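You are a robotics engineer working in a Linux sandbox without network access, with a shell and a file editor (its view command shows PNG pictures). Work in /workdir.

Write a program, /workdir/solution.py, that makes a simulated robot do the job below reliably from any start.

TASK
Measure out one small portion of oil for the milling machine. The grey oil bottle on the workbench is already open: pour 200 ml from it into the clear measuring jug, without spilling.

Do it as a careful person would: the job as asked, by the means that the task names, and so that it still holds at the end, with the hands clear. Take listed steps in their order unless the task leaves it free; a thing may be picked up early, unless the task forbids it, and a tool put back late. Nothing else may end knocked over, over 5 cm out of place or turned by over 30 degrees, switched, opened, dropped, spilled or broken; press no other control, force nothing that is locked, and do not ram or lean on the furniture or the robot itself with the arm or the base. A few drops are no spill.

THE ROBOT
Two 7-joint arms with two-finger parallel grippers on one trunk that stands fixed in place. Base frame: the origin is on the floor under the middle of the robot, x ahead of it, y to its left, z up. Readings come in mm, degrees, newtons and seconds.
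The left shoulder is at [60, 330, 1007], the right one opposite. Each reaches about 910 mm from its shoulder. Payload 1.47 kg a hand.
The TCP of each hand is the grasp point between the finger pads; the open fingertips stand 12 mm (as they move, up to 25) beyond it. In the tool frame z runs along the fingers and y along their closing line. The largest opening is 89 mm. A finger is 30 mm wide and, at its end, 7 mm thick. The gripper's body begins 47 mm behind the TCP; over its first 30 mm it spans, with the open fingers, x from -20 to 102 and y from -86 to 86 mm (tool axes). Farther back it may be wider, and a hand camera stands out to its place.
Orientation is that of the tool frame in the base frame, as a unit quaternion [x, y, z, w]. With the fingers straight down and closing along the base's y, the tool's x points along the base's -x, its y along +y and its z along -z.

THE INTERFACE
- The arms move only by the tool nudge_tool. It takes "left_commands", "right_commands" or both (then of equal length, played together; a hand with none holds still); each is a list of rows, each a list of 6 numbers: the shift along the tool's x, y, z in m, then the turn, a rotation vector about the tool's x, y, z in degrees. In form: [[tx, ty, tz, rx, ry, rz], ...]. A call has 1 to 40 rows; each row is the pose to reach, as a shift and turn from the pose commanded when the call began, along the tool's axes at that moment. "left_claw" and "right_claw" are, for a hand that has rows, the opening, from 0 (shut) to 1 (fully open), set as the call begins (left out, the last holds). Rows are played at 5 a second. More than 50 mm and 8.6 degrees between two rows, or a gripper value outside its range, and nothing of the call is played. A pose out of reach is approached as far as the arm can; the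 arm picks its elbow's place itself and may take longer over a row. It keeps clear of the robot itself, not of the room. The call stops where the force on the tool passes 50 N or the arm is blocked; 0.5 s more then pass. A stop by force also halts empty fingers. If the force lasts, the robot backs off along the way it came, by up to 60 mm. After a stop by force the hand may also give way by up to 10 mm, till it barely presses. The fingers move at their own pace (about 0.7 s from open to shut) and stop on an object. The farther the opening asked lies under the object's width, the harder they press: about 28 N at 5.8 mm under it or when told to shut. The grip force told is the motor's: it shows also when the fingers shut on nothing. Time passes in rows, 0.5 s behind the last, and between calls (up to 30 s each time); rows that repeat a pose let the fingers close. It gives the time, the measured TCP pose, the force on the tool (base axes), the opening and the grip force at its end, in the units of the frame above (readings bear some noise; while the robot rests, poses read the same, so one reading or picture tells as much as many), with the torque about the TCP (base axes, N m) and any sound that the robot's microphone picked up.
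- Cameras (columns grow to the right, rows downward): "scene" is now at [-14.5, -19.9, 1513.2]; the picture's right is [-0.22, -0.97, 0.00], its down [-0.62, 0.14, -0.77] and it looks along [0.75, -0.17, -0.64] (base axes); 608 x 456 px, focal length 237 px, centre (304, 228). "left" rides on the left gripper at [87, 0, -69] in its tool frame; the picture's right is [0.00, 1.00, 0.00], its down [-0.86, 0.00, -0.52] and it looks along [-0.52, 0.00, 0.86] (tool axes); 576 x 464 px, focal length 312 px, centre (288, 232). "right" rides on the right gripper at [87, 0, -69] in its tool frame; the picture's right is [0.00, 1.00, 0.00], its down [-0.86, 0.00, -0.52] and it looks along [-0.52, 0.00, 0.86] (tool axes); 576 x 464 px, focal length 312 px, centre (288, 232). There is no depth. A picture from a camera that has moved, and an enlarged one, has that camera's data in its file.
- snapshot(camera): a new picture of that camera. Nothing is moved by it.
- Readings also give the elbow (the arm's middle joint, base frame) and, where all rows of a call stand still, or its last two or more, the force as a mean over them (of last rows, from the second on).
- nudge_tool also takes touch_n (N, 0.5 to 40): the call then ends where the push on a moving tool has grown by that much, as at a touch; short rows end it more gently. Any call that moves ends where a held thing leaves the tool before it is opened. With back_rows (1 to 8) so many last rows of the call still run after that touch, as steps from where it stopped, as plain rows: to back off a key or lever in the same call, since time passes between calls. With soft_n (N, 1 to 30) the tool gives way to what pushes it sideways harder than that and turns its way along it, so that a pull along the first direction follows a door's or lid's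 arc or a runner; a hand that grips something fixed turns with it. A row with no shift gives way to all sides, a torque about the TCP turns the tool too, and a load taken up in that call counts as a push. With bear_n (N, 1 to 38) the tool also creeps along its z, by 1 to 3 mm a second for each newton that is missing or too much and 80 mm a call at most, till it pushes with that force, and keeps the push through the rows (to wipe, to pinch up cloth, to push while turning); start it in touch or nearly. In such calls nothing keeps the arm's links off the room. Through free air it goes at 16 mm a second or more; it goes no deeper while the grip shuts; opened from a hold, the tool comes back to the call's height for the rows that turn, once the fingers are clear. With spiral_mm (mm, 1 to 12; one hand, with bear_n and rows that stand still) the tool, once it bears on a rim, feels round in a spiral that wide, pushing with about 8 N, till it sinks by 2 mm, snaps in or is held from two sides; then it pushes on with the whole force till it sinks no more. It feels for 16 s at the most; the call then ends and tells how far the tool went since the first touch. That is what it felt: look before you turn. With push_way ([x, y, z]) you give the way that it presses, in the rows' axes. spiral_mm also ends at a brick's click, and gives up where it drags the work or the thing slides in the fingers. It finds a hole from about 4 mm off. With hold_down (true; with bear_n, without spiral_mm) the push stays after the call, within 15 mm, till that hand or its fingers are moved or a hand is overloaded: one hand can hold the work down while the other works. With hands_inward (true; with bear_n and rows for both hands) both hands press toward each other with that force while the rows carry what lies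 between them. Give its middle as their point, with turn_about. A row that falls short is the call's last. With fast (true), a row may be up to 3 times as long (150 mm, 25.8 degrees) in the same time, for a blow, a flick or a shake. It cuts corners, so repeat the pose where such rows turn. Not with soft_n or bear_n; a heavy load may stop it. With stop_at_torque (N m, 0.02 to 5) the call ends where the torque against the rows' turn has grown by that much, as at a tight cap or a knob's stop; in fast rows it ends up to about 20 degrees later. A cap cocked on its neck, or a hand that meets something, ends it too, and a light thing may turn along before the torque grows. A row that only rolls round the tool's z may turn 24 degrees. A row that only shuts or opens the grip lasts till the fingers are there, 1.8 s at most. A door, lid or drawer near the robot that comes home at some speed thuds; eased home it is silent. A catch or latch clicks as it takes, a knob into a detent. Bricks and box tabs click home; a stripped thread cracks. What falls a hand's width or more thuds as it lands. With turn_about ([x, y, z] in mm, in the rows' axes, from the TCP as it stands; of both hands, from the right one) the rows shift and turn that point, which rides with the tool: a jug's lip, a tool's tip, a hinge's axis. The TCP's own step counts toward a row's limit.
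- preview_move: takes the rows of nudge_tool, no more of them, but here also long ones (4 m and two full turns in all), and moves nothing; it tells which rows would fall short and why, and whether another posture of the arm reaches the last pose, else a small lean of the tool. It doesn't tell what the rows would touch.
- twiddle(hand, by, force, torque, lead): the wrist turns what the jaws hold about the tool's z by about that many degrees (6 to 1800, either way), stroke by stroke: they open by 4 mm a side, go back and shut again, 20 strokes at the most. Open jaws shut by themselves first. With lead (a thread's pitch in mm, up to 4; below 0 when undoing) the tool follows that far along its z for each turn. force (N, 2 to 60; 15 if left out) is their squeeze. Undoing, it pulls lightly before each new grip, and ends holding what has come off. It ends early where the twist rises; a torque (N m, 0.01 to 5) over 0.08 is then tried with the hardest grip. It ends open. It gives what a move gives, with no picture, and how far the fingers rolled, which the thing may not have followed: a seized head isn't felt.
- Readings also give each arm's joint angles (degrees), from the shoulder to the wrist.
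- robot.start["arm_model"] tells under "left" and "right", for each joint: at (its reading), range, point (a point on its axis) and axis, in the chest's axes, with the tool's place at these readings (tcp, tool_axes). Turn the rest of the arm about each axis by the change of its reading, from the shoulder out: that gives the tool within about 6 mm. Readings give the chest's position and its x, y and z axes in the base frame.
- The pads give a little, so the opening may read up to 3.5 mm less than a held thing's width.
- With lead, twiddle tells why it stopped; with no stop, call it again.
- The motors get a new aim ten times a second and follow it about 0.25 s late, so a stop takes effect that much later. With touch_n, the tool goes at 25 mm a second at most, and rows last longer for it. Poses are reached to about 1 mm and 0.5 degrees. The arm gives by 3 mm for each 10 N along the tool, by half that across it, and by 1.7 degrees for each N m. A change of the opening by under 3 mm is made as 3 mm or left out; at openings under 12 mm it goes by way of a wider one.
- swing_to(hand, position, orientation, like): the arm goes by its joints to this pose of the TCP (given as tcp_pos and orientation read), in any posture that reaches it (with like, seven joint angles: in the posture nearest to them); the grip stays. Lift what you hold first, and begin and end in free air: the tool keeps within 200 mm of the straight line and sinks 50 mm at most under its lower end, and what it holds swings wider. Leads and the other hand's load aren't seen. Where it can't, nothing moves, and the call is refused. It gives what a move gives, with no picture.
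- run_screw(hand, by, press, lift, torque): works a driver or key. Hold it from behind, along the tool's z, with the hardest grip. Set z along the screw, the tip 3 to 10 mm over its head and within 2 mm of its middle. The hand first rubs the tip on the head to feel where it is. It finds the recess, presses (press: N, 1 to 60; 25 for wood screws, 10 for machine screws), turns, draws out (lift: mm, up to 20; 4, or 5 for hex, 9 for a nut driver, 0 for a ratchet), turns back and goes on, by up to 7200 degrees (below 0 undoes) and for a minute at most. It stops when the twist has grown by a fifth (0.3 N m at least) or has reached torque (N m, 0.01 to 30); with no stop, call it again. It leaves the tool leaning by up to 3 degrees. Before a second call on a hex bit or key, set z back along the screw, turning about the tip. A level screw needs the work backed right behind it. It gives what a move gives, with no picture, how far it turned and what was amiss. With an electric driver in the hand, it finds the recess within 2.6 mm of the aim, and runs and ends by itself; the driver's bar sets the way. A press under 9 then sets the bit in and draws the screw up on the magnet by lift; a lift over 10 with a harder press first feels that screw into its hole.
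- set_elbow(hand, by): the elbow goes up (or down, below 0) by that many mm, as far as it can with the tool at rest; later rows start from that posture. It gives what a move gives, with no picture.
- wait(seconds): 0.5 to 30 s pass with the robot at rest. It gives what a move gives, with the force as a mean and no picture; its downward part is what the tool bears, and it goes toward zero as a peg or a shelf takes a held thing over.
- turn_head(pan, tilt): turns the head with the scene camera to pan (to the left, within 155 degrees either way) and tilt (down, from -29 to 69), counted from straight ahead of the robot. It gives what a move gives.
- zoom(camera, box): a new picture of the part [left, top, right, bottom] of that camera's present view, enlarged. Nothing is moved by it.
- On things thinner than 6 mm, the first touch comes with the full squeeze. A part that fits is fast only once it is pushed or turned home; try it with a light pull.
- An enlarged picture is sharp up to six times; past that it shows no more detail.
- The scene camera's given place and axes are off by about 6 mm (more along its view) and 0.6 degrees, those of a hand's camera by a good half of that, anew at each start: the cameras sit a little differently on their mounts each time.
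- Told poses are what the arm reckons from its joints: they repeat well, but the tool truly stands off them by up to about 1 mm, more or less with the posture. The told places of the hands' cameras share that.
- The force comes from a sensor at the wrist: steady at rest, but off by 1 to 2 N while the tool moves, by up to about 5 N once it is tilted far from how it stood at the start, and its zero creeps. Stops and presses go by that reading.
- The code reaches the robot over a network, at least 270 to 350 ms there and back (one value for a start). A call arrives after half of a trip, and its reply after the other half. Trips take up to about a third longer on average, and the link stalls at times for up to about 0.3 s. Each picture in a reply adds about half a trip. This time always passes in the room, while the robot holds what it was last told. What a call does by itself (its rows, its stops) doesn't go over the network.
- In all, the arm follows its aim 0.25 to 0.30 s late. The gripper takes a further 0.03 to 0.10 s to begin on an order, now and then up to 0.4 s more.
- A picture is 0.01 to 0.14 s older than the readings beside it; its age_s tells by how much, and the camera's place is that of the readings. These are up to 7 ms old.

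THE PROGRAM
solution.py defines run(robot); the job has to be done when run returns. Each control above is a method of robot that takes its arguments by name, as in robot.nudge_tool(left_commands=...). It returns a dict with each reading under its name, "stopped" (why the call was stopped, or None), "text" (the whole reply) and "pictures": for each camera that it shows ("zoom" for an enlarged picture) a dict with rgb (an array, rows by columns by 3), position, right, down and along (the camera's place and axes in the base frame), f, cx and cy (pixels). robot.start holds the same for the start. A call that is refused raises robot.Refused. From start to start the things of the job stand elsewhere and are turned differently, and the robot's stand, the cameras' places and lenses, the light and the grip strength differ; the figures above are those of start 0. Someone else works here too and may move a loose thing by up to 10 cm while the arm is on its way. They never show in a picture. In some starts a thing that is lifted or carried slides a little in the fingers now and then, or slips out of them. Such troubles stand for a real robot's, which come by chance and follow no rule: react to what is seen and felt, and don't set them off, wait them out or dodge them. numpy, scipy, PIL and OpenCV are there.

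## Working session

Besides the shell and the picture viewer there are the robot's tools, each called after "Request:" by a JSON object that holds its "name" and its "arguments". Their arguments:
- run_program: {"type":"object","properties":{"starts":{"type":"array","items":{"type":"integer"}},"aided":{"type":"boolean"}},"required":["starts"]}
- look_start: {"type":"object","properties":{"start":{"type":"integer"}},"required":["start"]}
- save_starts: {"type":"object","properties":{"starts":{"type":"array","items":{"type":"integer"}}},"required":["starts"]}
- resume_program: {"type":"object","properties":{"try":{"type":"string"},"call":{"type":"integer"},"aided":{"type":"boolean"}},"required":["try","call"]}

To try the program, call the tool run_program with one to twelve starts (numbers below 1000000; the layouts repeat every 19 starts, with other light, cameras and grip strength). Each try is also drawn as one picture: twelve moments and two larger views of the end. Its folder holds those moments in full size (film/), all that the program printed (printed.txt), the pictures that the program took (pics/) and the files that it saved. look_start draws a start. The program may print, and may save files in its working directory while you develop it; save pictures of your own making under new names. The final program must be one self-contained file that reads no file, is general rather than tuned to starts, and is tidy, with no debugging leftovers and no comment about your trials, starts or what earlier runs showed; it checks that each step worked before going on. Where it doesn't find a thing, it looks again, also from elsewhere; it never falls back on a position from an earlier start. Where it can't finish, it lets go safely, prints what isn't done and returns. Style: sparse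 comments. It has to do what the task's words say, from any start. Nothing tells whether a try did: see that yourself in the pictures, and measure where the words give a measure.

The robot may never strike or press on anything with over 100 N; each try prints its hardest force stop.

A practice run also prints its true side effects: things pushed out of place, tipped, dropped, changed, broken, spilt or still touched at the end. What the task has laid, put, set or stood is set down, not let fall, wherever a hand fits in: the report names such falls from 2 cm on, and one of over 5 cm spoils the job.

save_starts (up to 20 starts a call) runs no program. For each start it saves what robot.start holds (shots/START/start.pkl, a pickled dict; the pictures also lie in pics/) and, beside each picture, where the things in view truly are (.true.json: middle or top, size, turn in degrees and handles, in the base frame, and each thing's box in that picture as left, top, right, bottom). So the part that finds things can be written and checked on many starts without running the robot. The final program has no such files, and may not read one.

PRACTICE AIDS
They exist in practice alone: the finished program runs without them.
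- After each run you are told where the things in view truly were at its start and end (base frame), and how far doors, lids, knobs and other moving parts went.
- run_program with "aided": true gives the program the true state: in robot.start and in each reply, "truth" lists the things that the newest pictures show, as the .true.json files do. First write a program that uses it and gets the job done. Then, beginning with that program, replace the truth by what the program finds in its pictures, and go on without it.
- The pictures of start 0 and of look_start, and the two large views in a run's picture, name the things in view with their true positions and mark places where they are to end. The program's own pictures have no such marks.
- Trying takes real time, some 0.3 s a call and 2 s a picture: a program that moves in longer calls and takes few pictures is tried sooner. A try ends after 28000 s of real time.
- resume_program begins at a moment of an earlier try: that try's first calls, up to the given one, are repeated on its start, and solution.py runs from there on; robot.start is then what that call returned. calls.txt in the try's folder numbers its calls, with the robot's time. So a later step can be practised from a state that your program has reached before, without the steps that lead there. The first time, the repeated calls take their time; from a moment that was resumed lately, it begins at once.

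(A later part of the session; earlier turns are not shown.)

```bash
cd /workdir/dev; cat p1_base.py p2_vis.py p3_things.py
```

```text
"""Pours 200 ml of oil from the grey bottle into the measuring jug."""
from functools import cached_property

import cv2
import numpy as np
from scipy import ndimage
from scipy.optimize import least_squares
from scipy.spatial.transform import Rotation as Rot

TARGET_ML = 200.0
UP = np.array([0.0, 0.0, 1.0])


class Setback(Exception):
    """A step that didn't work."""


# ---------------------------------------------------------------- geometry (mm and degrees)

def unit(v):
    return np.asarray(v, float) / np.linalg.norm(v, axis=-1, keepdims=True)


def rot(axis, deg):
    return Rot.from_rotvec(np.multiply.outer(np.radians(deg), axis)).as_matrix()


def flat(deg):
    a = np.radians(deg)
    return np.stack([np.cos(a), np.sin(a), 0 * a], axis=-1)


def wrap(deg, period=360):
    return (deg + period / 2) % period - period / 2


def pose(R, p):
    p = np.asarray(p, float)
    T = np.zeros(np.broadcast_shapes(R.shape[:-2], p.shape[:-1]) + (4, 4))
    T[..., :3, :3], T[..., :3, 3], T[..., 3, 3] = R, p, 1
    return T


def twist(six):
    return pose(Rot.from_rotvec(np.radians(six[3:])).as_matrix(), six[:3])


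def shifted(T, by):
    return pose(T[..., :3, :3], T[..., :3, 3] + by)


def placed(T, points):
    return points @ np.swapaxes(T[..., :3, :3], -1, -2) + T[..., None, :3, 3]


def standing(p, yaw):
    return pose(rot(UP, yaw), p)


def yaw_of(T):
    return np.degrees(np.arctan2(T[..., 1, 0], T[..., 0, 0]))


def aim(heading, pitch):
    """Tool axes with the fingers along the heading, pitched down, and the camera on top."""
    z = flat(heading) * np.cos(np.radians(pitch)) - UP * np.sin(np.radians(pitch))
    y = flat(heading - 90)
    return np.c_[np.cross(y, z), y, z]


def gap(A, B):
    turn = Rot.from_matrix(A[:3, :3].T @ B[:3, :3]).magnitude()
    return np.linalg.norm(A[:3, 3] - B[:3, 3]), np.degrees(turn)


def grid(xs, ys, z):
    gx, gy = np.meshgrid(xs, ys, indexing="ij")
    return np.dstack([gx, gy, np.full(gx.shape, z)]).astype(float)


def peak(three):
    a, b, c = three
    return float(np.clip(0.5 * (a - c) / min(a - 2 * b + c, -1e-9), -1, 1))


def summits(score, count, apart):
    """Indices of the highest local maxima."""
    at = np.argwhere(score == ndimage.maximum_filter(score, 2 * apart + 1))
    return [tuple(i) for i in at[np.argsort(-score[tuple(at.T)])[:count]]]


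# ---------------------------------------------------------------- pictures

FINGER_OUTLINE = np.array([[.37, .15], [.52, .15], [.72, .48], [.95, .66], [.95, .8], [0, .8], [0, .65],
                           [.48, .65], [.31, .36]])
GREY_AGAINST_WOOD = np.array([-0.35, -0.10])


def blur(image, sigma):
    return cv2.GaussianBlur(image, (0, 0), sigma)


def pick(image, uv):
    """Image values at the pixels uv, of any shape."""
    spots = np.clip(uv.reshape(-1, 2), -9, 9999).astype(np.float32)
    table = np.pad(spots, ((0, -len(spots) % 1024), (0, 0))).reshape(-1, 1024, 2)
    values = cv2.remap(image, table, None, cv2.INTER_LINEAR)
    return values.reshape((-1,) + image.shape[2:])[:len(spots)].reshape(uv.shape[:-1] + image.shape[2:])


class View:
    """A picture with its camera, corrected for how the camera sits on its mount."""

    def __init__(self, pic, camera, mount=(0,) * 6, wood=None):
        self.rgb, self.camera, self.wood = np.asarray(pic["rgb"]), camera, wood
        self.f, self.centre = pic["f"], np.array([pic["cx"], pic["cy"]], float)
        axes = Rot.from_matrix(np.c_[pic["right"], pic["down"], pic["along"]]).as_matrix()
        self.told = pose(axes, pic["position"])
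        self.seat(mount)
        self.free = np.full(self.rgb.shape[:2], 255, np.uint8)
        self.free[[0, 1, -2, -1]] = self.free[:, [0, 1, -2, -1]] = 0
        if camera != "scene":
            for side in (-1, 1):
                cv2.fillPoly(self.free, [(FINGER_OUTLINE * [side, 1] * self.f + self.centre).astype(np.int32)], 0)

    def seat(self, mount):
        T = self.told @ twist(mount)
        self.axes, self.eye = T[:3, :3], T[:3, 3]

    def pixel(self, P):
        d = (P - self.eye) @ self.axes
        return self.centre - 0.5 + self.f * d[..., :2] / np.maximum(d[..., 2:], 1e-3)

    def on_plane(self, uv, z):
        d = np.c_[(uv + 0.5 - self.centre) / self.f, np.ones(len(uv))] @ self.axes.T
        return self.eye + d * ((z - self.eye[2]) / d[:, 2:])

    def scale(self, P):
        """Pixels to the mm at P."""
        return self.f / max((P - self.eye) @ self.axes[:, 2], 30)

    def sample(self, image, P):
        return pick(image, self.pixel(P))

    def sees(self, P):
        return self.sample(self.free, P) > 250

    def hide(self, centres, radii):
        for c, r in zip(centres, radii):
            if (c - self.eye) @ self.axes[:, 2] > 1.5 * r:
                u, v = self.pixel(c)
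                cv2.circle(self.free, (int(u), int(v)), int(1.2 * r * self.scale(c)), 0, -1)

    @cached_property
    def log(self):
        return np.log(blur(self.rgb.astype(np.float32), 0.6) + 8)

    @cached_property
    def tint(self):
        r, g, b = np.moveaxis(blur(self.log, 0.5), 2, 0)
        return np.dstack([r - b, 2 * g - r - b])

    @cached_property
    def greyness(self):
        off, light = self.tint - self.wood, self.log.mean(axis=2)
        grey = 1.1 - np.linalg.norm(off - GREY_AGAINST_WOOD, axis=2) / 0.33
        wooden = np.linalg.norm(off, axis=2) < 0.06
        if self.camera != "scene" and wooden.any():
            # Seen at a slant, the bottle's walls are dark and mirror the wood.
            dark = (np.percentile(light[wooden], 60) - 0.2 - light) / 0.3
            sheen = 3 - np.linalg.norm((off + [0.17, 0.05]) / [0.09, 0.06], axis=2)
            grey = np.maximum(grey, np.minimum(dark, sheen))
        return np.clip(grey, 0, 1).astype(np.float32)

    @cached_property
    def ink(self):
        """Thin red marks."""
        red = np.clip(128 + 150 * (self.log[..., 0] - self.log[..., 1]), 0, 255)
        return (red - cv2.medianBlur(red.astype(np.uint8), 21 if self.f > 1000 else 11)) / 150


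def calibrate(views, level):
    """Bench height and camera mounts, from the bench's grain as seen in all the views."""
    step, half, reach = 1.5, 16, 22
    plane = grid(np.arange(350, 1150, step), np.arange(-750, 750, step), level)
    tops = [v.sample(v.log.mean(axis=2), plane) for v in views]
    tops = [np.clip(blur(top, 0.9) - blur(top, 5), -0.12, 0.12) for top in tops]
    seen = [ndimage.minimum_filter(v.sees(plane), 2 * half + 1) for v in views]
    matches, m = [], half + reach
    for i, j in zip(*np.triu_indices(len(views), 1)):
        found = []
        for r in range(m, plane.shape[0] - m, 30):
            for c in range(m, plane.shape[1] - m, 30):
                if not (seen[i][r, c] and seen[j][r, c]):
                    continue
                fit = cv2.matchTemplate(tops[j][r - m:r + m + 1, c - m:c + m + 1],
                                        tops[i][r - half:r + half + 1, c - half:c + half + 1], cv2.TM_CCOEFF_NORMED)
                _, best, _, (x, y) = cv2.minMaxLoc(fit)
                if best < 0.55 or not (0 < x < 2 * reach and 0 < y < 2 * reach):
                    continue
                off = [y + peak(fit[y - 1:y + 2, x]) - reach, x + peak(fit[y, x - 1:x + 2]) - reach, 0]
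                fit[max(y - 3, 0):y + 4, max(x - 3, 0):x + 4] = 0
                if fit.max() < best - 0.1:
                    found.append([plane[r, c], plane[r, c] + step * np.array(off)])
        if len(found) > 5:
            found = np.array(found)
            matches.append((views[i], views[i].pixel(found[:, 0]), views[j], views[j].pixel(found[:, 1])))
    if not matches:
        raise Setback("the bench isn't seen")
    cameras = ("scene", "left", "right")
    spread = np.array([[5, 5, 8, .5, .5, .5], [2.5] * 3 + [.3] * 3, [2.5] * 3 + [.3] * 3]).ravel()

    def misfit(x, softness):
        for v in views:
            v.seat(x[1:].reshape(3, 6)[cameras.index(v.camera)])
        e = np.concatenate([(a.on_plane(ua, x[0]) - b.on_plane(ub, x[0]))[:, :2] for a, ua, b, ub in matches])
        e = e / np.sqrt(1 + (e ** 2).sum(axis=1, keepdims=True) / softness ** 2)
        off = x[0] - level
        return np.r_[e.ravel() / 6, x[1:] / spread, off / np.sqrt(1 + (off / 8) ** 2)]

    x = np.r_[level, np.zeros(18)]
    for softness in (12, 3):
        x = least_squares(misfit, x, args=(softness,), x_scale=np.r_[3, spread], max_nfev=25).x
    return x[0], dict(zip(cameras, x[1:].reshape(3, 6)))


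def wood_tint(view, level):
    plane = grid(np.arange(600, 1000, 10), np.arange(-500, 150, 10), level)
    return np.median(view.sample(view.tint, plane)[view.sees(plane)], axis=0)


def stereo(a, b, level):
    """Points seen from two places a short level step apart."""
    step, base = 1.6, np.linalg.norm(b.eye - a.eye)
    ex = unit(b.eye - a.eye)
    ey = unit(np.cross(-UP, ex))
    gx, gy = np.meshgrid(np.arange(-400, 1100, step), np.arange(-760, 760, step))
    rays = gx[..., None] * ex + gy[..., None] * ey + (a.eye[2] - level) * np.cross(ex, ey)
    (A, in_a), (B, in_b) = [(v.sample(v.rgb, a.eye + rays), v.sees(a.eye + rays)) for v in (a, b)]
    B = np.clip(B * (A[in_a & in_b].mean() / B[in_a & in_b].mean()), 0, 255).astype(np.uint8)
    matcher = cv2.StereoSGBM_create(-24, 112, 5, P1=400, P2=3200, disp12MaxDiff=1, preFilterCap=31,
                                    uniquenessRatio=8, speckleWindowSize=150, speckleRange=1,
                                    mode=cv2.STEREO_SGBM_MODE_SGBM_3WAY)
    shift = matcher.compute(A, B) / 16.0
    rows, cols = np.indices(shift.shape)
    ok = (shift > -23) & in_a & in_b[rows, np.clip(np.round(cols - shift).astype(int), 0, shift.shape[1] - 1)]
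    shift = shift[ok] - np.median(shift[ok & (np.abs(shift) < 3)])
    return a.eye + rays[ok] * (base / (base + shift * step))[:, None]


# ---------------------------------------------------------------- the bottle: x along its width, z up from its foot

def loft(rings):
    t = np.linspace(0, 2 * np.pi, 48, endpoint=False)
    c, s = np.cos(t), np.sin(t)
    return np.concatenate([np.c_[a * np.sign(c) * np.abs(c) ** (2 / e), b * np.sign(s) * np.abs(s) ** (2 / e), z + 0 * t]
                           for z, a, b, e in rings])


# Height, half width, half thickness and squareness.
BOTTLE_RINGS = np.array([[0, 54, 25, 4.3], [6, 57.5, 27.5, 4.3], [148, 58, 28, 4.3], [160, 52, 26, 3.5],
                         [170, 41, 24.5, 2.6], [180, 31, 22.5, 2.5], [190, 18.5, 19, 2], [195, 16.5, 16.5, 2],
                         [210, 16, 16, 2]])
BOTTLE_PARTS = loft(BOTTLE_RINGS[:7]), loft(BOTTLE_RINGS[6:])
BOTTLE_CORE = np.array([[x, 0, z] for x in (-38, 0, 38) for z in range(20, 150, 25)] + [[0, 0, 165], [0, 0, 185]], float)
LIP = np.array([0.0, -16, 210])


def outline(view, T, step):
    """Points of the bottle on its silhouette, and the outward normals in the picture."""
    hulls, points, normals = [], [], []
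    for part in BOTTLE_PARTS:
        uv = view.pixel(placed(T, part))
        i = cv2.convexHull(uv.astype(np.float32), returnPoints=False)[:, 0]
        side = np.roll(uv[i], -1, axis=0) - uv[i]
        hulls.append((part[i], uv[i], unit(np.c_[side[:, 1], -side[:, 0]] + 1e-9)))
    for (X, _, normal), (_, corners, outward) in zip(hulls, hulls[::-1]):
        X = np.r_[X, X[:1]]
        along = np.r_[0, np.cumsum(np.linalg.norm(np.diff(X, axis=0), axis=1))]
        s = np.arange(0, along[-1], step)
        P = np.stack([np.interp(s, along, X[:, k]) for k in range(3)], axis=1)
        open_air = ((view.pixel(placed(T, P))[:, None] - corners) * outward).sum(axis=2).max(axis=1) > 0.5
        points.append(P[open_air])
        normals.append(normal[np.searchsorted(along, s, "right") - 1][open_air])
    return np.concatenate(points), np.concatenate(normals)


def fit_bottle(views, T, spread, reaches=(9, 5, 3)):
    """Moves the bottle's pose onto its edges; gives it with the share of the outline that was found."""
    x, free = np.zeros(6), np.flatnonzero(spread)
    for reach in reaches:
        found, looked = [], 0
        for v in views:
            now = T @ twist(x)
            X, n = outline(v, now, 5)
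            scale = v.scale(now[:3, 3] + 110 * now[:3, 2])
            t = np.arange(-reach * scale - 3.5, reach * scale + 3.6, 0.25)
            line = v.pixel(placed(now, X))[:, None] + t[:, None] * n[:, None]
            total = np.cumsum(pick(v.greyness, line), axis=1)
            drop = (2 * total[:, 14:-14] - total[:, :-28] - total[:, 28:]) / 14
            seen = pick(v.free, line).min(axis=1) > 250
            ok = seen & (drop.max(axis=1) > 0.3)
            found.append((v, X[ok], n[ok], line[np.arange(len(X)), drop.argmax(axis=1) + 14][ok], scale))
            looked += seen.sum()

        def misses(y):
            x[free] = y
            return np.concatenate([((edge - v.pixel(placed(T @ twist(x), X))) * n).sum(axis=1) / scale
                                   for v, X, n, edge, scale in found])

        def misfit(y):
            e = misses(y)
            return np.r_[e / np.sqrt(1 + (3 * e / reach) ** 2) / 3, y / np.array(spread)[free]]

        hits = np.abs(misses(least_squares(misfit, x[free], max_nfev=12).x)) < 2.5
    return T @ twist(x), hits.sum() / max(looked, 60)


def bottle_score(views, T, shifts, band):
    """How well the outline parts grey from not grey, for each shift of the pose."""
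    total, count = 0, 0
    for v in views:
        X, n = outline(v, T, 12)
        uv = v.pixel(placed(T, X) + shifts[:, None])
        across = band * v.scale(T[:3, 3] + 110 * T[:3, 2]) * n
        seen = (pick(v.free, uv - across) > 250) & (pick(v.free, uv + across) > 250)
        total = total + ((pick(v.greyness, uv - across) - pick(v.greyness, uv + across)) * seen).sum(axis=1)
        count = count + seen.sum(axis=1)
    return total / (count + 20)


def find_bottle(views, level, near=None):
    """The pose of the bottle standing on the bench, or None."""
    if near is None:
        feet = grid(np.arange(400, 1050, 8), np.arange(-650, 650, 8), level)
    else:
        feet = grid(np.arange(-140, 141, 8), np.arange(-140, 141, 8), 0) + [near[0, 3], near[1, 3], level]
    probes = [(s, z, 0.6, 1) for s in (-18, 18) for z in range(15, 170, 30)] + [(0, 185, 0.6, 1), (0, 203, 0.6, 1)]
    probes += [(s, z, 0.4, -0.6) for s in (-75, 75) for z in range(15, 220, 40)]
    score = 0
    for v in views:
        side = unit(np.cross(feet - v.eye, UP))
        for s, z, middle, weight in probes:
            P = feet + s * side + z * UP
            score = score + weight * (v.sample(v.greyness, P) - middle) * v.sees(P)
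    shifts = grid(np.arange(-36, 37, 6), np.arange(-36, 37, 6), 0).reshape(-1, 3)
    guesses = []
    for i in summits(score, 3, 5):
        for yaw in range(0, 180, 12):
            scores = bottle_score(views, standing(feet[i], yaw), shifts, 5)
            guesses.append((scores.max(), standing(feet[i] + shifts[scores.argmax()], yaw)))
    guesses.sort(key=lambda g: -g[0])
    T, share = max((fit_bottle(views, T, (30, 30, 0, 0, 0, 30)) for _, T in guesses[:3]), key=lambda f: f[1])
    return T if share > 0.4 and filled_with_grey(views, T) else None


def filled_with_grey(views, T):
    core = placed(T, BOTTLE_CORE)
    values = np.concatenate([v.sample(v.greyness, core)[v.sees(core)] for v in views])
    return len(values) > 5 and values.mean() > 0.55


def edge_strength(view, bottles):
    """How much of the outline and the mouth's rim lies on edges in the picture, for each pose."""
    T = bottles[len(bottles) // 2]
    X, n = outline(view, T, 6)
    rim = 15.5 * flat(np.arange(0, 360, 10)) + LIP[2] * UP
    around = view.pixel(placed(T, np.roll(rim, 1, axis=0))) - view.pixel(placed(T, np.roll(rim, -1, axis=0)))
    X, n = np.r_[X[X[:, 2] < 208], rim], np.r_[n[X[:, 2] < 208], unit(around[:, ::-1] * [1, -1])]
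    uv, across = view.pixel(placed(bottles, X)), 1.3 * view.scale(T[:3, 3]) * n
    step = np.abs(pick(view.log, uv + across) - pick(view.log, uv - across)).max(axis=2)
    seen = pick(view.free, uv) > 250
    return (np.minimum(step / 0.2, 1) * seen).sum(axis=1) / (seen.sum(axis=1) + 15)


# ---------------------------------------------------------------- the jug: its scale faces -x, its spout +y

JUG_HEIGHT = 143.0
MARK_HEIGHTS = np.array([3.3, 19.6, 35.3, 50.5, 65.2, 79.4, 93.1, 106.3, 119.1])
MARK_ML = 125.0 * np.arange(9)


def jug_wall(angle, z, inset=0.0):
    angle, z = np.broadcast_arrays(angle, z)
    return (51 + 0.056 * z - inset)[..., None] * flat(angle) + z[..., None] * UP


def printed_scale(step):
    """Points on the jug's wall around its scale, and how much ink each has."""
    angle, z = np.meshgrid(np.arange(150, 208, step), np.arange(10, 130, step))
    ink = np.zeros(z.shape, np.float32)

    def stroke(first, last, height, thick):
        return (np.clip((np.minimum(angle - first, last - angle)) / step + 0.5, 0, 1)
                * np.clip((thick / 2 - np.abs(z - height)) / step + 0.5, 0, 1))

    for k, height in enumerate(MARK_HEIGHTS[1:]):
        ink += stroke(157.6, 175.4 if k % 2 else 167.7, height, 1.1)
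        if k % 2:
            ink += 0.55 * (stroke(177.8, 201, height, 4.8) if k == 7 else stroke(177.8, 191, height, 6))
    return jug_wall(angle, z), ink


def scale_score(view, jugs):
    """How much redder the marks are than the wall between them, for many poses of the jug."""
    heights = MARK_HEIGHTS[1:]
    angle = np.r_[[163] * 8, [171] * 4, [181] * 4, [188] * 4]
    z = np.r_[heights, np.tile(heights[1::2], 3)]
    ink = np.clip(blur(view.ink, 1.0 * view.scale(jugs[len(jugs) // 2, :3, 3])), 0, 0.08)
    on, below, above = [view.sample(ink, placed(jugs, jug_wall(angle, z + dz))) for dz in (0, -7, 7)]
    return (on - np.maximum(below, above)).mean(axis=1)


def jugs_around(spots, yaw):
    """Poses of jugs whose numbers stand over these spots."""
    return standing(spots.reshape(-1, 3) + 54 * flat(yaw), yaw)


def jug_guesses(view, level, count):
    spots = grid(np.arange(400, 1000, 3), np.arange(-600, 600, 4), level + 3)
    score = np.max([scale_score(view, jugs_around(spots, yaw)) for yaw in (-30, 0, 30)], axis=0)
    return [standing(spots[i] + [54, 0, 0], 0) for i in summits(score.reshape(spots.shape[:2]), count, 25)]


def fit_jug(view, T, level):
    """Moves the jug's pose onto its printed scale; gives it with how well they agree."""
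    def lean(x):
        return shifted(T @ twist(np.r_[0, 0, 0, x[3:]]), x[:3])

    def agreement(x, sigma):
        seen = view.sample(view.ink, placed(lean(x), wall))
        seen = blur(np.clip(seen, -0.1, 0.5).astype(np.float32), sigma)
        drawn = blur(ink, np.hypot(sigma, 1))
        return [unit((a - blur(a, 8)).ravel() + 1e-9) for a in (seen, drawn)]

    def misfit(x, sigma):
        seen, drawn = agreement(x, sigma)
        J = lean(x)
        return np.r_[40 * (seen - drawn), (J[2, 3] - level - 3) / 1.5, J[:2, 2] / 0.03]

    wall, ink = printed_scale(0.7)
    x = np.zeros(6)
    for sigma in (3, 1):
        x = least_squares(misfit, x, args=(sigma,), max_nfev=10,
                          jac=lambda x, s: np.transpose([(misfit(x + e, s) - misfit(x - e, s)) / 0.4
                                                         for e in 0.2 * np.eye(6)])).x
    return lean(x), float(np.dot(*agreement(x, 1)))


def find_jug(view, level, near):
    """The pose of the jug from an enlarged picture, or None."""
    spots = grid(np.arange(-150, 151, 2.5), np.arange(-150, 151, 3), 0) + [near[0, 3] - 54, near[1, 3], level + 3]
    jugs = np.concatenate([jugs_around(spots, yaw) for yaw in range(-60, 61, 15)])
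    T, match = fit_jug(view, jugs[scale_score(view, jugs).argmax()], level)
    return T if match > 0.5 else None
```

```bash
cd /workdir/dev; cat p4_room.py p5_arm.py p6_plan.py
```

```text
# ---------------------------------------------------------------- the room

def local(T, P):
    return (P - T[:3, 3]) @ T[:3, :3]


def outside(*excess):
    """Distance from a shape, given how far a point lies beyond it along its axes."""
    excess = np.array(excess)
    return np.linalg.norm(np.maximum(excess, 0), axis=0) + np.minimum(excess.max(axis=0), 0)


def off_jug(T, P):
    x, y, z = np.moveaxis(local(T, P), -1, 0)
    above = z - JUG_HEIGHT - 2
    return np.min([outside(np.hypot(x, y) - 52 - 0.056 * np.clip(z, 0, JUG_HEIGHT), above),
                   outside(np.hypot(x, y - 50) - 20, above),
                   outside(np.abs(x) - 9, np.abs(y + 78) - 27, z - 135)], axis=0)


def off_bottle(T, P):
    x, y, z = np.moveaxis(local(T, P), -1, 0)
    body = outside(np.abs(x) - 46, np.abs(y) - 17, z - 178) - 12
    return np.minimum(np.maximum(body, (np.abs(x) + z - 213) * 0.707), outside(np.hypot(x, y) - 17, z - LIP[2] - 10))


class Room:
    """The bench and what stands on it, apart from the bottle and the jug."""
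    CELL, CORNER, SHAPE = 10.0, np.array([250.0, -850.0]), (100, 165)

    def __init__(self, clouds, views, level, bottle, jug):
        self.level, self.jug = level, jug
        cells = grid(*[self.CORNER[k] + self.CELL * np.arange(self.SHAPE[k]) for k in (0, 1)], level)
        wooden = np.any([v.sees(cells) & (np.linalg.norm(v.sample(v.tint, cells) - v.wood, axis=2) < 0.12)
                         for v in views], axis=0)
        top = ndimage.binary_opening(self.tally(np.concatenate(clouds))[..., 0] > 10, np.ones((3, 3)))
        if (top & wooden).sum() < 1500:
            raise Setback("too little of the bench is seen")
        self.front = cells[np.argmax(top.sum(axis=1) > 25), 0, 0]
        bench = cells[..., 0] >= self.front
        spread = ndimage.binary_opening(wooden & bench, np.ones((3, 3))).sum(axis=0)
        self.left = cells[0, np.flatnonzero(spread > 8)[-1], 1]
        bench &= cells[..., 1] <= self.left

        heights = []
        for P in clouds:
            count = self.tally(P[(off_bottle(bottle, P) > 28) & (off_jug(jug, P) > 22)])
            heights.append(((count >= 5) * np.arange(count.shape[2])).max(axis=2))
        seconded = np.sort([ndimage.maximum_filter(h, 3) for h in heights], axis=0)[-2]
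        self.height = np.minimum(np.max(heights, axis=0), seconded + 3) * bench
        self.height[self.height < np.where(wooden, 4, 2)] = 0
        air = (np.arange(50) > self.height[..., None]) | (self.height[..., None] == 0)
        self.field = ndimage.distance_transform_edt(air) * self.CELL - 6
        bare = (wooden | (off_bottle(bottle, cells + 20 * UP) < 20)) & bench & (self.height == 0)
        self.bare = ndimage.distance_transform_edt(bare) * self.CELL - 5

    def tally(self, P):
        i, size = np.round(self.index(P)).astype(int), np.r_[self.SHAPE, 32]
        count = np.zeros(size)
        np.add.at(count, tuple(i[:, np.all((i.T >= 0) & (i.T < size), axis=1)]), 1)
        return count

    def index(self, P):
        return np.moveaxis(P - np.r_[self.CORNER, self.level], -1, 0) / self.CELL

    def off_things(self, P):
        clutter = ndimage.map_coordinates(self.field, self.index(P), order=1, mode="nearest")
        return np.minimum(clutter, off_jug(self.jug, P))

    def off_furniture(self, P):
        """From the bench, a wall that may stand beyond its left end, and the robot's trunk."""
        x, y, z = np.moveaxis(P, -1, 0)
        return np.minimum(outside(self.front - 10 - x, z - self.level), self.left + 85 - y)

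    def off_edge(self, P):
        """How far the bare bench reaches around P."""
        return ndimage.map_coordinates(self.bare, self.index(P)[:2], order=1, mode="nearest")


# ---------------------------------------------------------------- the arms

# Spheres (x, y, z, radius) around the hand in its tool frame, and around the bottle.
HAND_BALLS = np.array([[0, 0, -250, 48], [0, 0, -200, 44], [0, 0, -150, 50], [0, 20, -100, 42], [0, -20, -100, 42],
                       [45, 0, -100, 22], [87, 0, -69, 25], [0, 62, -55, 26], [0, -62, -55, 26],
                       [0, 52, -22, 18], [0, -52, -22, 18], [0, 44, 2, 15], [0, -44, 2, 15]], float)
BOTTLE_BALLS = np.array([[x, 0, z, 31] for x in (-30, 0, 30) for z in (27, 65, 100, 135)]
                        + [[0, 0, 170, 28], [0, 0, 205, 18]], float)


class Chain:
    """Kinematics of one arm, for many postures at once."""

    def __init__(self, start, hand):
        model = start["arm_model"][hand]
        chest = pose(np.array(start["chest axes"], float).T, start["chest position"])
        self.at = np.array(model["at"], float)
        self.low, self.high = np.array(model["range"], float).T
        self.point = placed(chest, np.array(model["point"], float))
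        self.axis = unit(np.array(model["axis"], float) @ chest[:3, :3].T)
        self.tool = chest @ pose(Rot.from_matrix(np.array(model["tool_axes"], float).T).as_matrix(), model["tcp"])
        self.cross = np.array([np.cross(np.eye(3), a) for a in self.axis])

    def forward(self, q):
        """Tool poses, and a point and the axis of each joint."""
        turn = np.radians(q - self.at)[..., None, None]
        steps = np.eye(3) + np.sin(turn) * self.cross + (1 - np.cos(turn)) * (self.cross @ self.cross)
        R, t = np.tile(np.eye(3), (len(q), 1, 1)), np.zeros((len(q), 3))
        P, A = np.zeros((2, len(q), 7, 3))
        for i in range(7):
            P[:, i], A[:, i] = R @ self.point[i] + t, R @ self.axis[i]
            R = R @ steps[:, i]
            t = P[:, i] - R @ self.point[i]
        return pose(R, t) @ self.tool, P, A

    def solve(self, goal, q, steps, moving=np.ones(7)):
        """Damped inverse kinematics from the postures q; gives postures and their misses in mm."""
        for left in range(steps, -1, -1):
            T, P, A = self.forward(q)
            turn = Rot.from_matrix(goal[..., :3, :3] @ T[:, :3, :3].swapaxes(1, 2)).as_rotvec()
            e = np.c_[goal[..., :3, 3] - T[:, :3, 3], 200 * turn]
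            if not left:
                return q, np.linalg.norm(e, axis=1)
            J = np.concatenate([np.cross(A, T[:, None, :3, 3] - P), 200 * A], axis=2) * moving[:, None]
            dq = np.degrees(J @ np.linalg.solve(J.swapaxes(1, 2) @ J + 150 * np.eye(6), e[..., None]))[..., 0]
            dq /= np.maximum(1, np.abs(dq).max(axis=1, keepdims=True) / 15)
            q = np.clip(q + dq, self.low + 4, self.high - 4)

    def elbow_up(self, goals, seeds):
        """A posture for each goal from each seed, with the third joint held."""
        wrist = goals[:, :3, 3] - 250 * goals[:, :3, 2] - self.point[1]
        q = seeds + np.degrees(np.arctan2(wrist[:, 1], wrist[:, 0]))[:, None] * np.eye(7)[0]
        return self.solve(goals, q, 16, 1 - np.eye(7)[2])[0]

    def follow(self, paths, q):
        """The postures in which the arm tracks each path, and by how much it misses the poses."""
        track = [(np.broadcast_to(q, (len(paths), 7)), None)]
        for goal in paths.swapaxes(0, 1):
            track.append(self.solve(goal, track[-1][0], 3))
        return [np.stack(part, axis=1) for part in zip(*track[1:])]

    def balls(self, q, holding=False):
        """Centres and radii of spheres that cover the arm and hand."""
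        T, P, A = self.forward(q.reshape(-1, 7))
        elbow, wrist, hinge, knuckle = P[:, 3], P[:, 5], A[:, 3], A[:, 5]
        fore = A[:, 4] * np.sign(np.sum(A[:, 4] * (wrist - elbow), axis=1))[:, None]
        arm = [(0.6 * P[:, 2] + 0.4 * P[:, 1] + 30 * A[:, 1], 70), (elbow - 10 * hinge, 55), (elbow + 68 * hinge, 55),
               (wrist - 260 * fore + 45 * hinge, 58), (wrist - 180 * fore, 50),
               (wrist - 95 * fore + 35 * knuckle, 50), (wrist + 55 * knuckle, 48), (wrist, 48)]
        hand = HAND_BALLS[:, :3] * [1, 0.8 if holding else 1, 1]
        centres = np.concatenate([np.stack([c for c, _ in arm], axis=1), placed(T, hand)], axis=1)
        return centres.reshape(q.shape[:-1] + (-1, 3)), np.r_[[r for _, r in arm], HAND_BALLS[:, 3]]


def blend(A, B, s):
    """Poses at the shares s of the straight way from A to B; A and B may be stacks."""
    A, B = np.broadcast_arrays(A[..., None, :, :], B[..., None, :, :])
    turn = Rot.from_matrix((A[..., :3, :3].swapaxes(-1, -2) @ B[..., :3, :3]).reshape(-1, 3, 3)).as_rotvec()
    turn = turn.reshape(A.shape[:-2] + (3,)) * s[:, None]
    R = Rot.from_rotvec(turn.reshape(-1, 3)).as_matrix().reshape(turn.shape + (3,))
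    return pose(A[..., :3, :3] @ R, A[..., :3, 3] + (B - A)[..., :3, 3] * s[:, None])


def shares(count):
    return np.arange(1, count + 1) / count


def eased(count):
    s = shares(count)
    return s - 0.8 * np.sin(2 * np.pi * s) / (2 * np.pi)


def line(A, B, mm, deg=6.0):
    far, turn = gap(A, B)
    return blend(A, B, shares(max(1, int(np.ceil(max(far / mm, turn / deg))))))


def curves(A, B, bends, s):
    """Ways from A to B, bent by offsets (x, y, z, heading) of two control points."""
    off = np.c_[3 * s * (1 - s) ** 2, 3 * s ** 2 * (1 - s)] @ bends
    straight = blend(A, B, s)
    turn = rot(UP, off[..., 3].ravel()).reshape(off.shape[:-1] + (3, 3))
    return pose(turn @ straight[:, :3, :3], straight[:, :3, 3] + off[..., :3])


class Arm:
    def __init__(self, robot, name):
        self.robot, self.name = robot, name
        self.chain = Chain(robot.start, name)
        self.note(robot.start)
        self.T = self.at

    def note(self, reply):
        def told(key):
            return reply[f"{self.name}_{key}"]

        self.at = pose(Rot.from_quat(told("orientation")).as_matrix(), told("tcp_pos"))
        self.q, self.width = np.array(told("joint angles"), float), told("grip_width")
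        self.force = np.array(reply.get(f"{self.name}_mean force") or told("wrist_force"), float)
        self.time, self.stopped = reply["time"], reply.get("stopped")

    def rows(self, path):
        steps = np.linalg.inv(self.T) @ path
        return np.c_[steps[:, :3, 3] / 1000, np.degrees(Rot.from_matrix(steps[:, :3, :3]).as_rotvec())].tolist()

    def play(self, path, claw=None, **options):
        """Goes through the poses; False where it was stopped or fell short."""
        if claw is not None:
            options[f"{self.name}_claw"] = claw
        for first in range(0, len(path), 40):
            part = np.asarray(path[first:first + 40])
            self.note(self.robot.nudge_tool(**{f"{self.name}_commands": self.rows(part)}, **options))
            far, turn = gap(part[-1], self.at)
            if self.stopped or far > 8 or turn > 3:
                self.T = self.at
                return False
            self.T = part[-1]
        return True

    def go(self, path, **options):
        if not self.play(path, **options):
            raise Setback(f"the {self.name} arm was held up ({self.stopped or 'out of reach'})")

    def swing(self, T, like):
        self.note(self.robot.swing_to(hand=self.name, position=T[:3, 3].tolist(), like=list(map(float, like)),
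                                      orientation=Rot.from_matrix(T[:3, :3]).as_quat().tolist()))
        self.T = T if gap(T, self.at)[0] < 5 else self.at
        if self.stopped:
            raise Setback(f"the {self.name} arm was held up ({self.stopped})")

    def grip(self, claw):
        self.play([self.T] * 5, claw=claw)

    def rest(self, seconds):
        self.note(self.robot.wait(seconds=seconds))


# ---------------------------------------------------------------- planning

LIFT = 22.0
SEEDS = np.array([[-swivel, 15, swivel, 110, *wrist] for swivel in (0, -35, 35)
                  for wrist in ((0, 10, 0), (80, 60, -80), (-80, 60, 80), (80, -50, -80), (-80, -50, 80))], float)


class Grasp:
    """A way to hold the bottle: tool poses in the bottle's frame."""

    def __init__(self, heading, pitch, by_neck=False):
        R, p = aim(heading, pitch), np.radians(pitch)
        if by_neck:
            tcp = (198 + 15 * np.cos(p) + 23 * np.sin(p)) * UP - 10 * np.cos(p) * flat(heading)
        else:
            tcp = 90 * UP - (24 + 0.6 * max(pitch - 15, 0)) * flat(heading)
        self.tool, self.heading, self.by_neck = pose(R, tcp), heading, by_neck
        self.before = shifted(self.tool, -(80 if by_neck else 110) * R[:, 2])
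        self.above = shifted(self.before, (40 if by_neck else 130) * UP)
        self.way_in = np.r_[[self.above], blend(self.above, self.before, shares(3)), blend(self.before, self.tool, shares(4))]
        self.width = 35 if by_neck else 57
        self.facing = standing(np.zeros(3), heading)
        self.cost = 250 if by_neck else 2 * abs(pitch - 15)


SIDE_GRASPS = [Grasp(heading, pitch) for heading in (0, 180) for pitch in (15, 5, 25)]
NECK_GRASPS = [Grasp(heading, pitch, True) for heading in range(0, 360, 30) for pitch in (30, 50)]


def pouring(jug, heading, tilt):
    """The bottle's pose at a tilt: from upright on the jug's left to its lip over the jug's middle."""
    way, rim = flat(heading - 90), jug[:3, 3] + JUG_HEIGHT * jug[:3, 2]
    R = rot(UP, heading) @ rot([1, 0, 0], tilt)
    if tilt >= 45:
        lip = rim - 12 * way + np.interp(tilt, [45, 55, 65, 75, 88], [157, 128, 96, 66, 38]) * UP
        return pose(R, lip - R @ LIP)
    over, s = pouring(jug, heading, 45) @ [0, 0, 110, 1], tilt / 45
    beside = rim - 160 * way + 22 * UP
    return pose(R, beside + (over[:3] - beside) * [s ** 1.7, s ** 1.7, s ** 0.8] - 110 * R[:, 2])


class Planner:
    def __init__(self, arms, room, eye):
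        self.arms, self.room, self.eye = arms, room, eye
        self.random = np.random.default_rng(0)

    def clearance(self, arm, q, bottle=None, holding=False):
        """The least gap between the arm and anything else."""
        P, radii = arm.chain.balls(q, holding)
        other = self.arms["left" if arm.name == "right" else "right"]
        gaps = [self.room.off_things(P), self.room.off_furniture(P)]
        gaps += [np.linalg.norm(P - c, axis=-1) - r - 15 for c, r in list(zip(*other.chain.balls(other.q)))[4::2]]
        if bottle is not None:
            gaps.append(off_bottle(bottle, P))
        gaps = np.min(gaps, axis=0) - radii
        trunk = np.hypot(P[..., 0], np.maximum(np.abs(P[..., 1]) - 330, 0)) - 130 - radii
        return np.minimum(gaps.min(axis=-1), trunk[..., 6:].min(axis=-1))

    def room_for(self, bottles):
        return (self.room.off_things(placed(bottles, BOTTLE_BALLS[:, :3])) - BOTTLE_BALLS[:, 3]).min(axis=-1)

    def gaps(self, arm, paths, postures, held):
        gaps = self.clearance(arm, postures, holding=held is not None)
        return gaps if held is None else np.minimum(gaps, self.room_for(paths @ held))

    def rate(self, arm, paths, q, held=None, least=8.0):
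        """A cost for each path (infinite where it can't be taken) and the postures along it."""
        postures, miss = arm.chain.follow(paths, q)
        gaps = self.gaps(arm, paths, postures, held)
        slack = np.minimum(postures - arm.chain.low, arm.chain.high - postures).min(axis=(1, 2))
        tight = np.maximum(45 - gaps, 0) ** 2
        cost = 0.3 * (tight.mean(axis=1) + tight.max(axis=1)) + np.maximum(25 - slack, 0) ** 2 + 60 * miss.max(axis=1)
        cost += 0.15 * np.abs(np.diff(postures, axis=1)).sum(axis=(1, 2))
        return np.where((gaps.min(axis=1) < least) | (miss.max(axis=1) > 4), np.inf, cost), postures

    def carried_to(self, arm, start, goals, q):
        return arm.chain.follow(blend(start, goals, shares(14)), q)[0][:, -1]

    def swing_way(self, arm, like, bottle):
        """Postures to swing through, the last being like; the first is left out where the way is free."""
        via = (arm.q + like) / 2 + self.random.normal(0, 22, (150, 7)) * (np.arange(150) > 0)[:, None]
        s = shares(12)[:, None]
        ways = np.concatenate([arm.q + s * (via - arm.q)[:, None], via[:, None] + s * (like - via)[:, None]], axis=1)
        gaps = self.clearance(arm, ways, bottle)
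        enough = min(40, self.clearance(arm, np.array([arm.q, like]), bottle).min() - 8)
        cost = 10 * np.maximum(enough - gaps.min(axis=1), 0) + 0.3 * np.abs(via - via[0]).sum(axis=1)
        cost[np.any((via < arm.chain.low + 5) | (via > arm.chain.high - 5), axis=1) & (np.arange(150) > 0)] = np.inf
        k = cost.argmin()
        if gaps[k].min() < min(enough, 15):
            raise Setback(f"the {arm.name} arm finds no free way")
        return [via[k], like] if k else [like]

    def route(self, arm, goal, held):
        """Legs of poses that take the bottle to the tool's goal, low and over bare bench."""
        ends = np.array([arm.T, goal])
        least = min(0, self.gaps(arm, ends, np.r_[[arm.q], self.carried_to(arm, arm.T, ends[1:], arm.q)], held).min() - 3)
        best, cost = np.zeros((2, 4)), np.inf
        for size in (1, 1, 0.5, 0.25):
            bends = best + self.random.normal(0, [130, 130, 70, 30], (130, 2, 4)) * (size if cost < np.inf else 1.3)
            bends[:3] = best, np.zeros((2, 4)), [[0, 0, 300, 0]] * 2
            bends[..., 2] = np.maximum(bends[..., 2], 0)
            paths = curves(arm.T, goal, bends, eased(22))
            foot = (paths @ held)[..., :3, 3]
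            costs = self.rate(arm, paths, arm.q, held, least)[0] + 2.5 * foot[..., 2].max(axis=1)
            costs += 6 * np.maximum(self.room.front + 35 - foot[..., 0], 0).max(axis=1)
            costs += 4 * np.maximum(45 - self.room.off_edge(foot), 0).mean(axis=1)
            costs += 0.3 * np.linalg.norm(np.diff(foot, axis=1), axis=2).sum(axis=1)
            best, cost = bends[costs.argmin()], costs.min()
        if cost == np.inf:
            raise Setback("there is no free way for the bottle")
        s = np.linspace(0, 1, 61)
        fine = curves(arm.T, goal, best[None], s)[0]
        rows = np.r_[0, np.cumsum([np.max(np.divide(gap(a, b), (18, 3.5))) + 1e-6 for a, b in zip(fine, fine[1:])])]
        count = int(rows[-1] / 11) + 1
        leg = eased(int(rows[-1] / count) + 2)
        return [curves(arm.T, goal, best[None], np.interp((k + leg) * rows[-1] / count, rows, s))[0] @ held
                for k in range(count)]

    def rate_grasps(self, arm, bottles, grasps, seeds):
        """Costs for taking hold of standing bottles, and the postures on the way in."""
        paths = bottles[..., None, :, :] @ np.array([g.way_in for g in grasps])
        cost, postures = self.rate(arm, paths, arm.chain.elbow_up(paths[:, 0], seeds))
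        return cost + [g.cost for g in grasps] + 0.15 * np.abs(postures[:, 0] - arm.q).sum(axis=1), postures

    def holds(self, arm, bottle, grasps, count):
        """The best ways to take the bottle, as cost, grasp and postures."""
        grasps = [g for g in grasps for _ in SEEDS]
        cost, postures = self.rate_grasps(arm, bottle, grasps, np.resize(SEEDS, (len(grasps), 7)))
        chosen = []
        for k in np.argsort(cost)[:np.isfinite(cost).sum()]:
            if len(chosen) < count and all(np.abs(postures[k, 0] - p[0]).max() > 12 for _, _, p in chosen):
                chosen.append((cost[k], grasps[k], postures[k]))
        return chosen

    def rate_pours(self, arm, tool, held, q):
        """The cost and heading of the best pour for a bottle that is held like this."""
        headings = np.arange(-60, 11, 10)
        jug = self.room.jug
        paths = np.array([[pouring(jug, h, tilt) for tilt in range(0, 106, 7)] for h in headings]) @ np.linalg.inv(held)
        cost, postures = self.rate(arm, paths, self.carried_to(arm, tool, paths[:, 0], q), held, least=0)
        P, radii = arm.chain.balls(postures[:, 8:])
        sight = unit(jug[:3, 3] + 30 * UP - self.eye)
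        beside = (np.linalg.norm(np.cross(P - self.eye, sight), axis=-1) - radii).min(axis=(1, 2))
        cost += np.maximum(60 - beside, 0) ** 2 + 2 * np.abs(headings + 25)
        return cost.min(), headings[cost.argmin()]

    def pouring_hold(self, bottle):
        """The side grasp and posture with which the left hand can take the bottle and pour, or None."""
        arm, options = self.arms["left"], [(np.inf,)]
        for cost, grasp, postures in self.holds(arm, bottle, SIDE_GRASPS, 8):
            if cost < 600:
                held = np.linalg.inv(grasp.tool) @ grasp.facing
                cost += self.rate_pours(arm, bottle @ grasp.tool, held, postures[-1])[0]
                options += [(cost, grasp, postures[0])] * int(cost < 1500)
        return min(options, key=lambda option: option[0])[1:] or None

    def free_spots(self, near):
        """Poses on the bare bench where the left hand can take the bottle, with their costs."""
        room = self.room
        feet = grid(np.arange(room.front + 75, room.front + 330, 30), np.arange(-400, 450, 30), room.level).reshape(-1, 3)
        spots = np.concatenate([standing(feet, yaw) for yaw in (-55, -35, -15, 5)])
        bare = room.off_edge(placed(spots, BOTTLE_BALLS[:9:4, :3])).min(axis=1)
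        apart = self.room_for(spots)
        keep = (bare > 42) & (apart > 25)
        if not keep.any():
            raise Setback("there is no free spot on the bench")
        spots = spots[keep]
        cost = self.rate_grasps(self.arms["left"], spots, SIDE_GRASPS[:1] * len(spots), SEEDS[0])[0]
        cost += 0.4 * np.linalg.norm(spots[:, :3, 3] - near[:3, 3], axis=1) + 4 * np.maximum(70 - apart[keep], 0)
        order = np.argsort(cost)[:40]
        return spots[order], cost[order]

    def transfer(self, bottle, spots, costs):
        """The arm, grasp, posture and spot for standing the bottle elsewhere."""
        spots = np.concatenate([spots, spots @ standing(np.zeros(3), 180)])
        costs = np.tile(costs, 2) + np.abs(wrap(yaw_of(spots) - yaw_of(bottle)))
        options = [(np.inf,)]
        for arm in self.arms.values():
            for cost, grasp, postures in self.holds(arm, bottle, SIDE_GRASPS, 4) + self.holds(arm, bottle, NECK_GRASPS, 8):
                q = self.carried_to(arm, bottle @ grasp.tool, spots @ grasp.tool, postures[-1])
                total = cost + costs + self.rate(arm, spots[:, None] @ grasp.way_in[::-1], q)[0]
                options.append((total.min(), arm, grasp, postures[0], spots[total.argmin()]))
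        best = min(options, key=lambda option: option[0])
        if best[0] == np.inf:
            raise Setback("neither hand can move the bottle")
        return best[1:]
```

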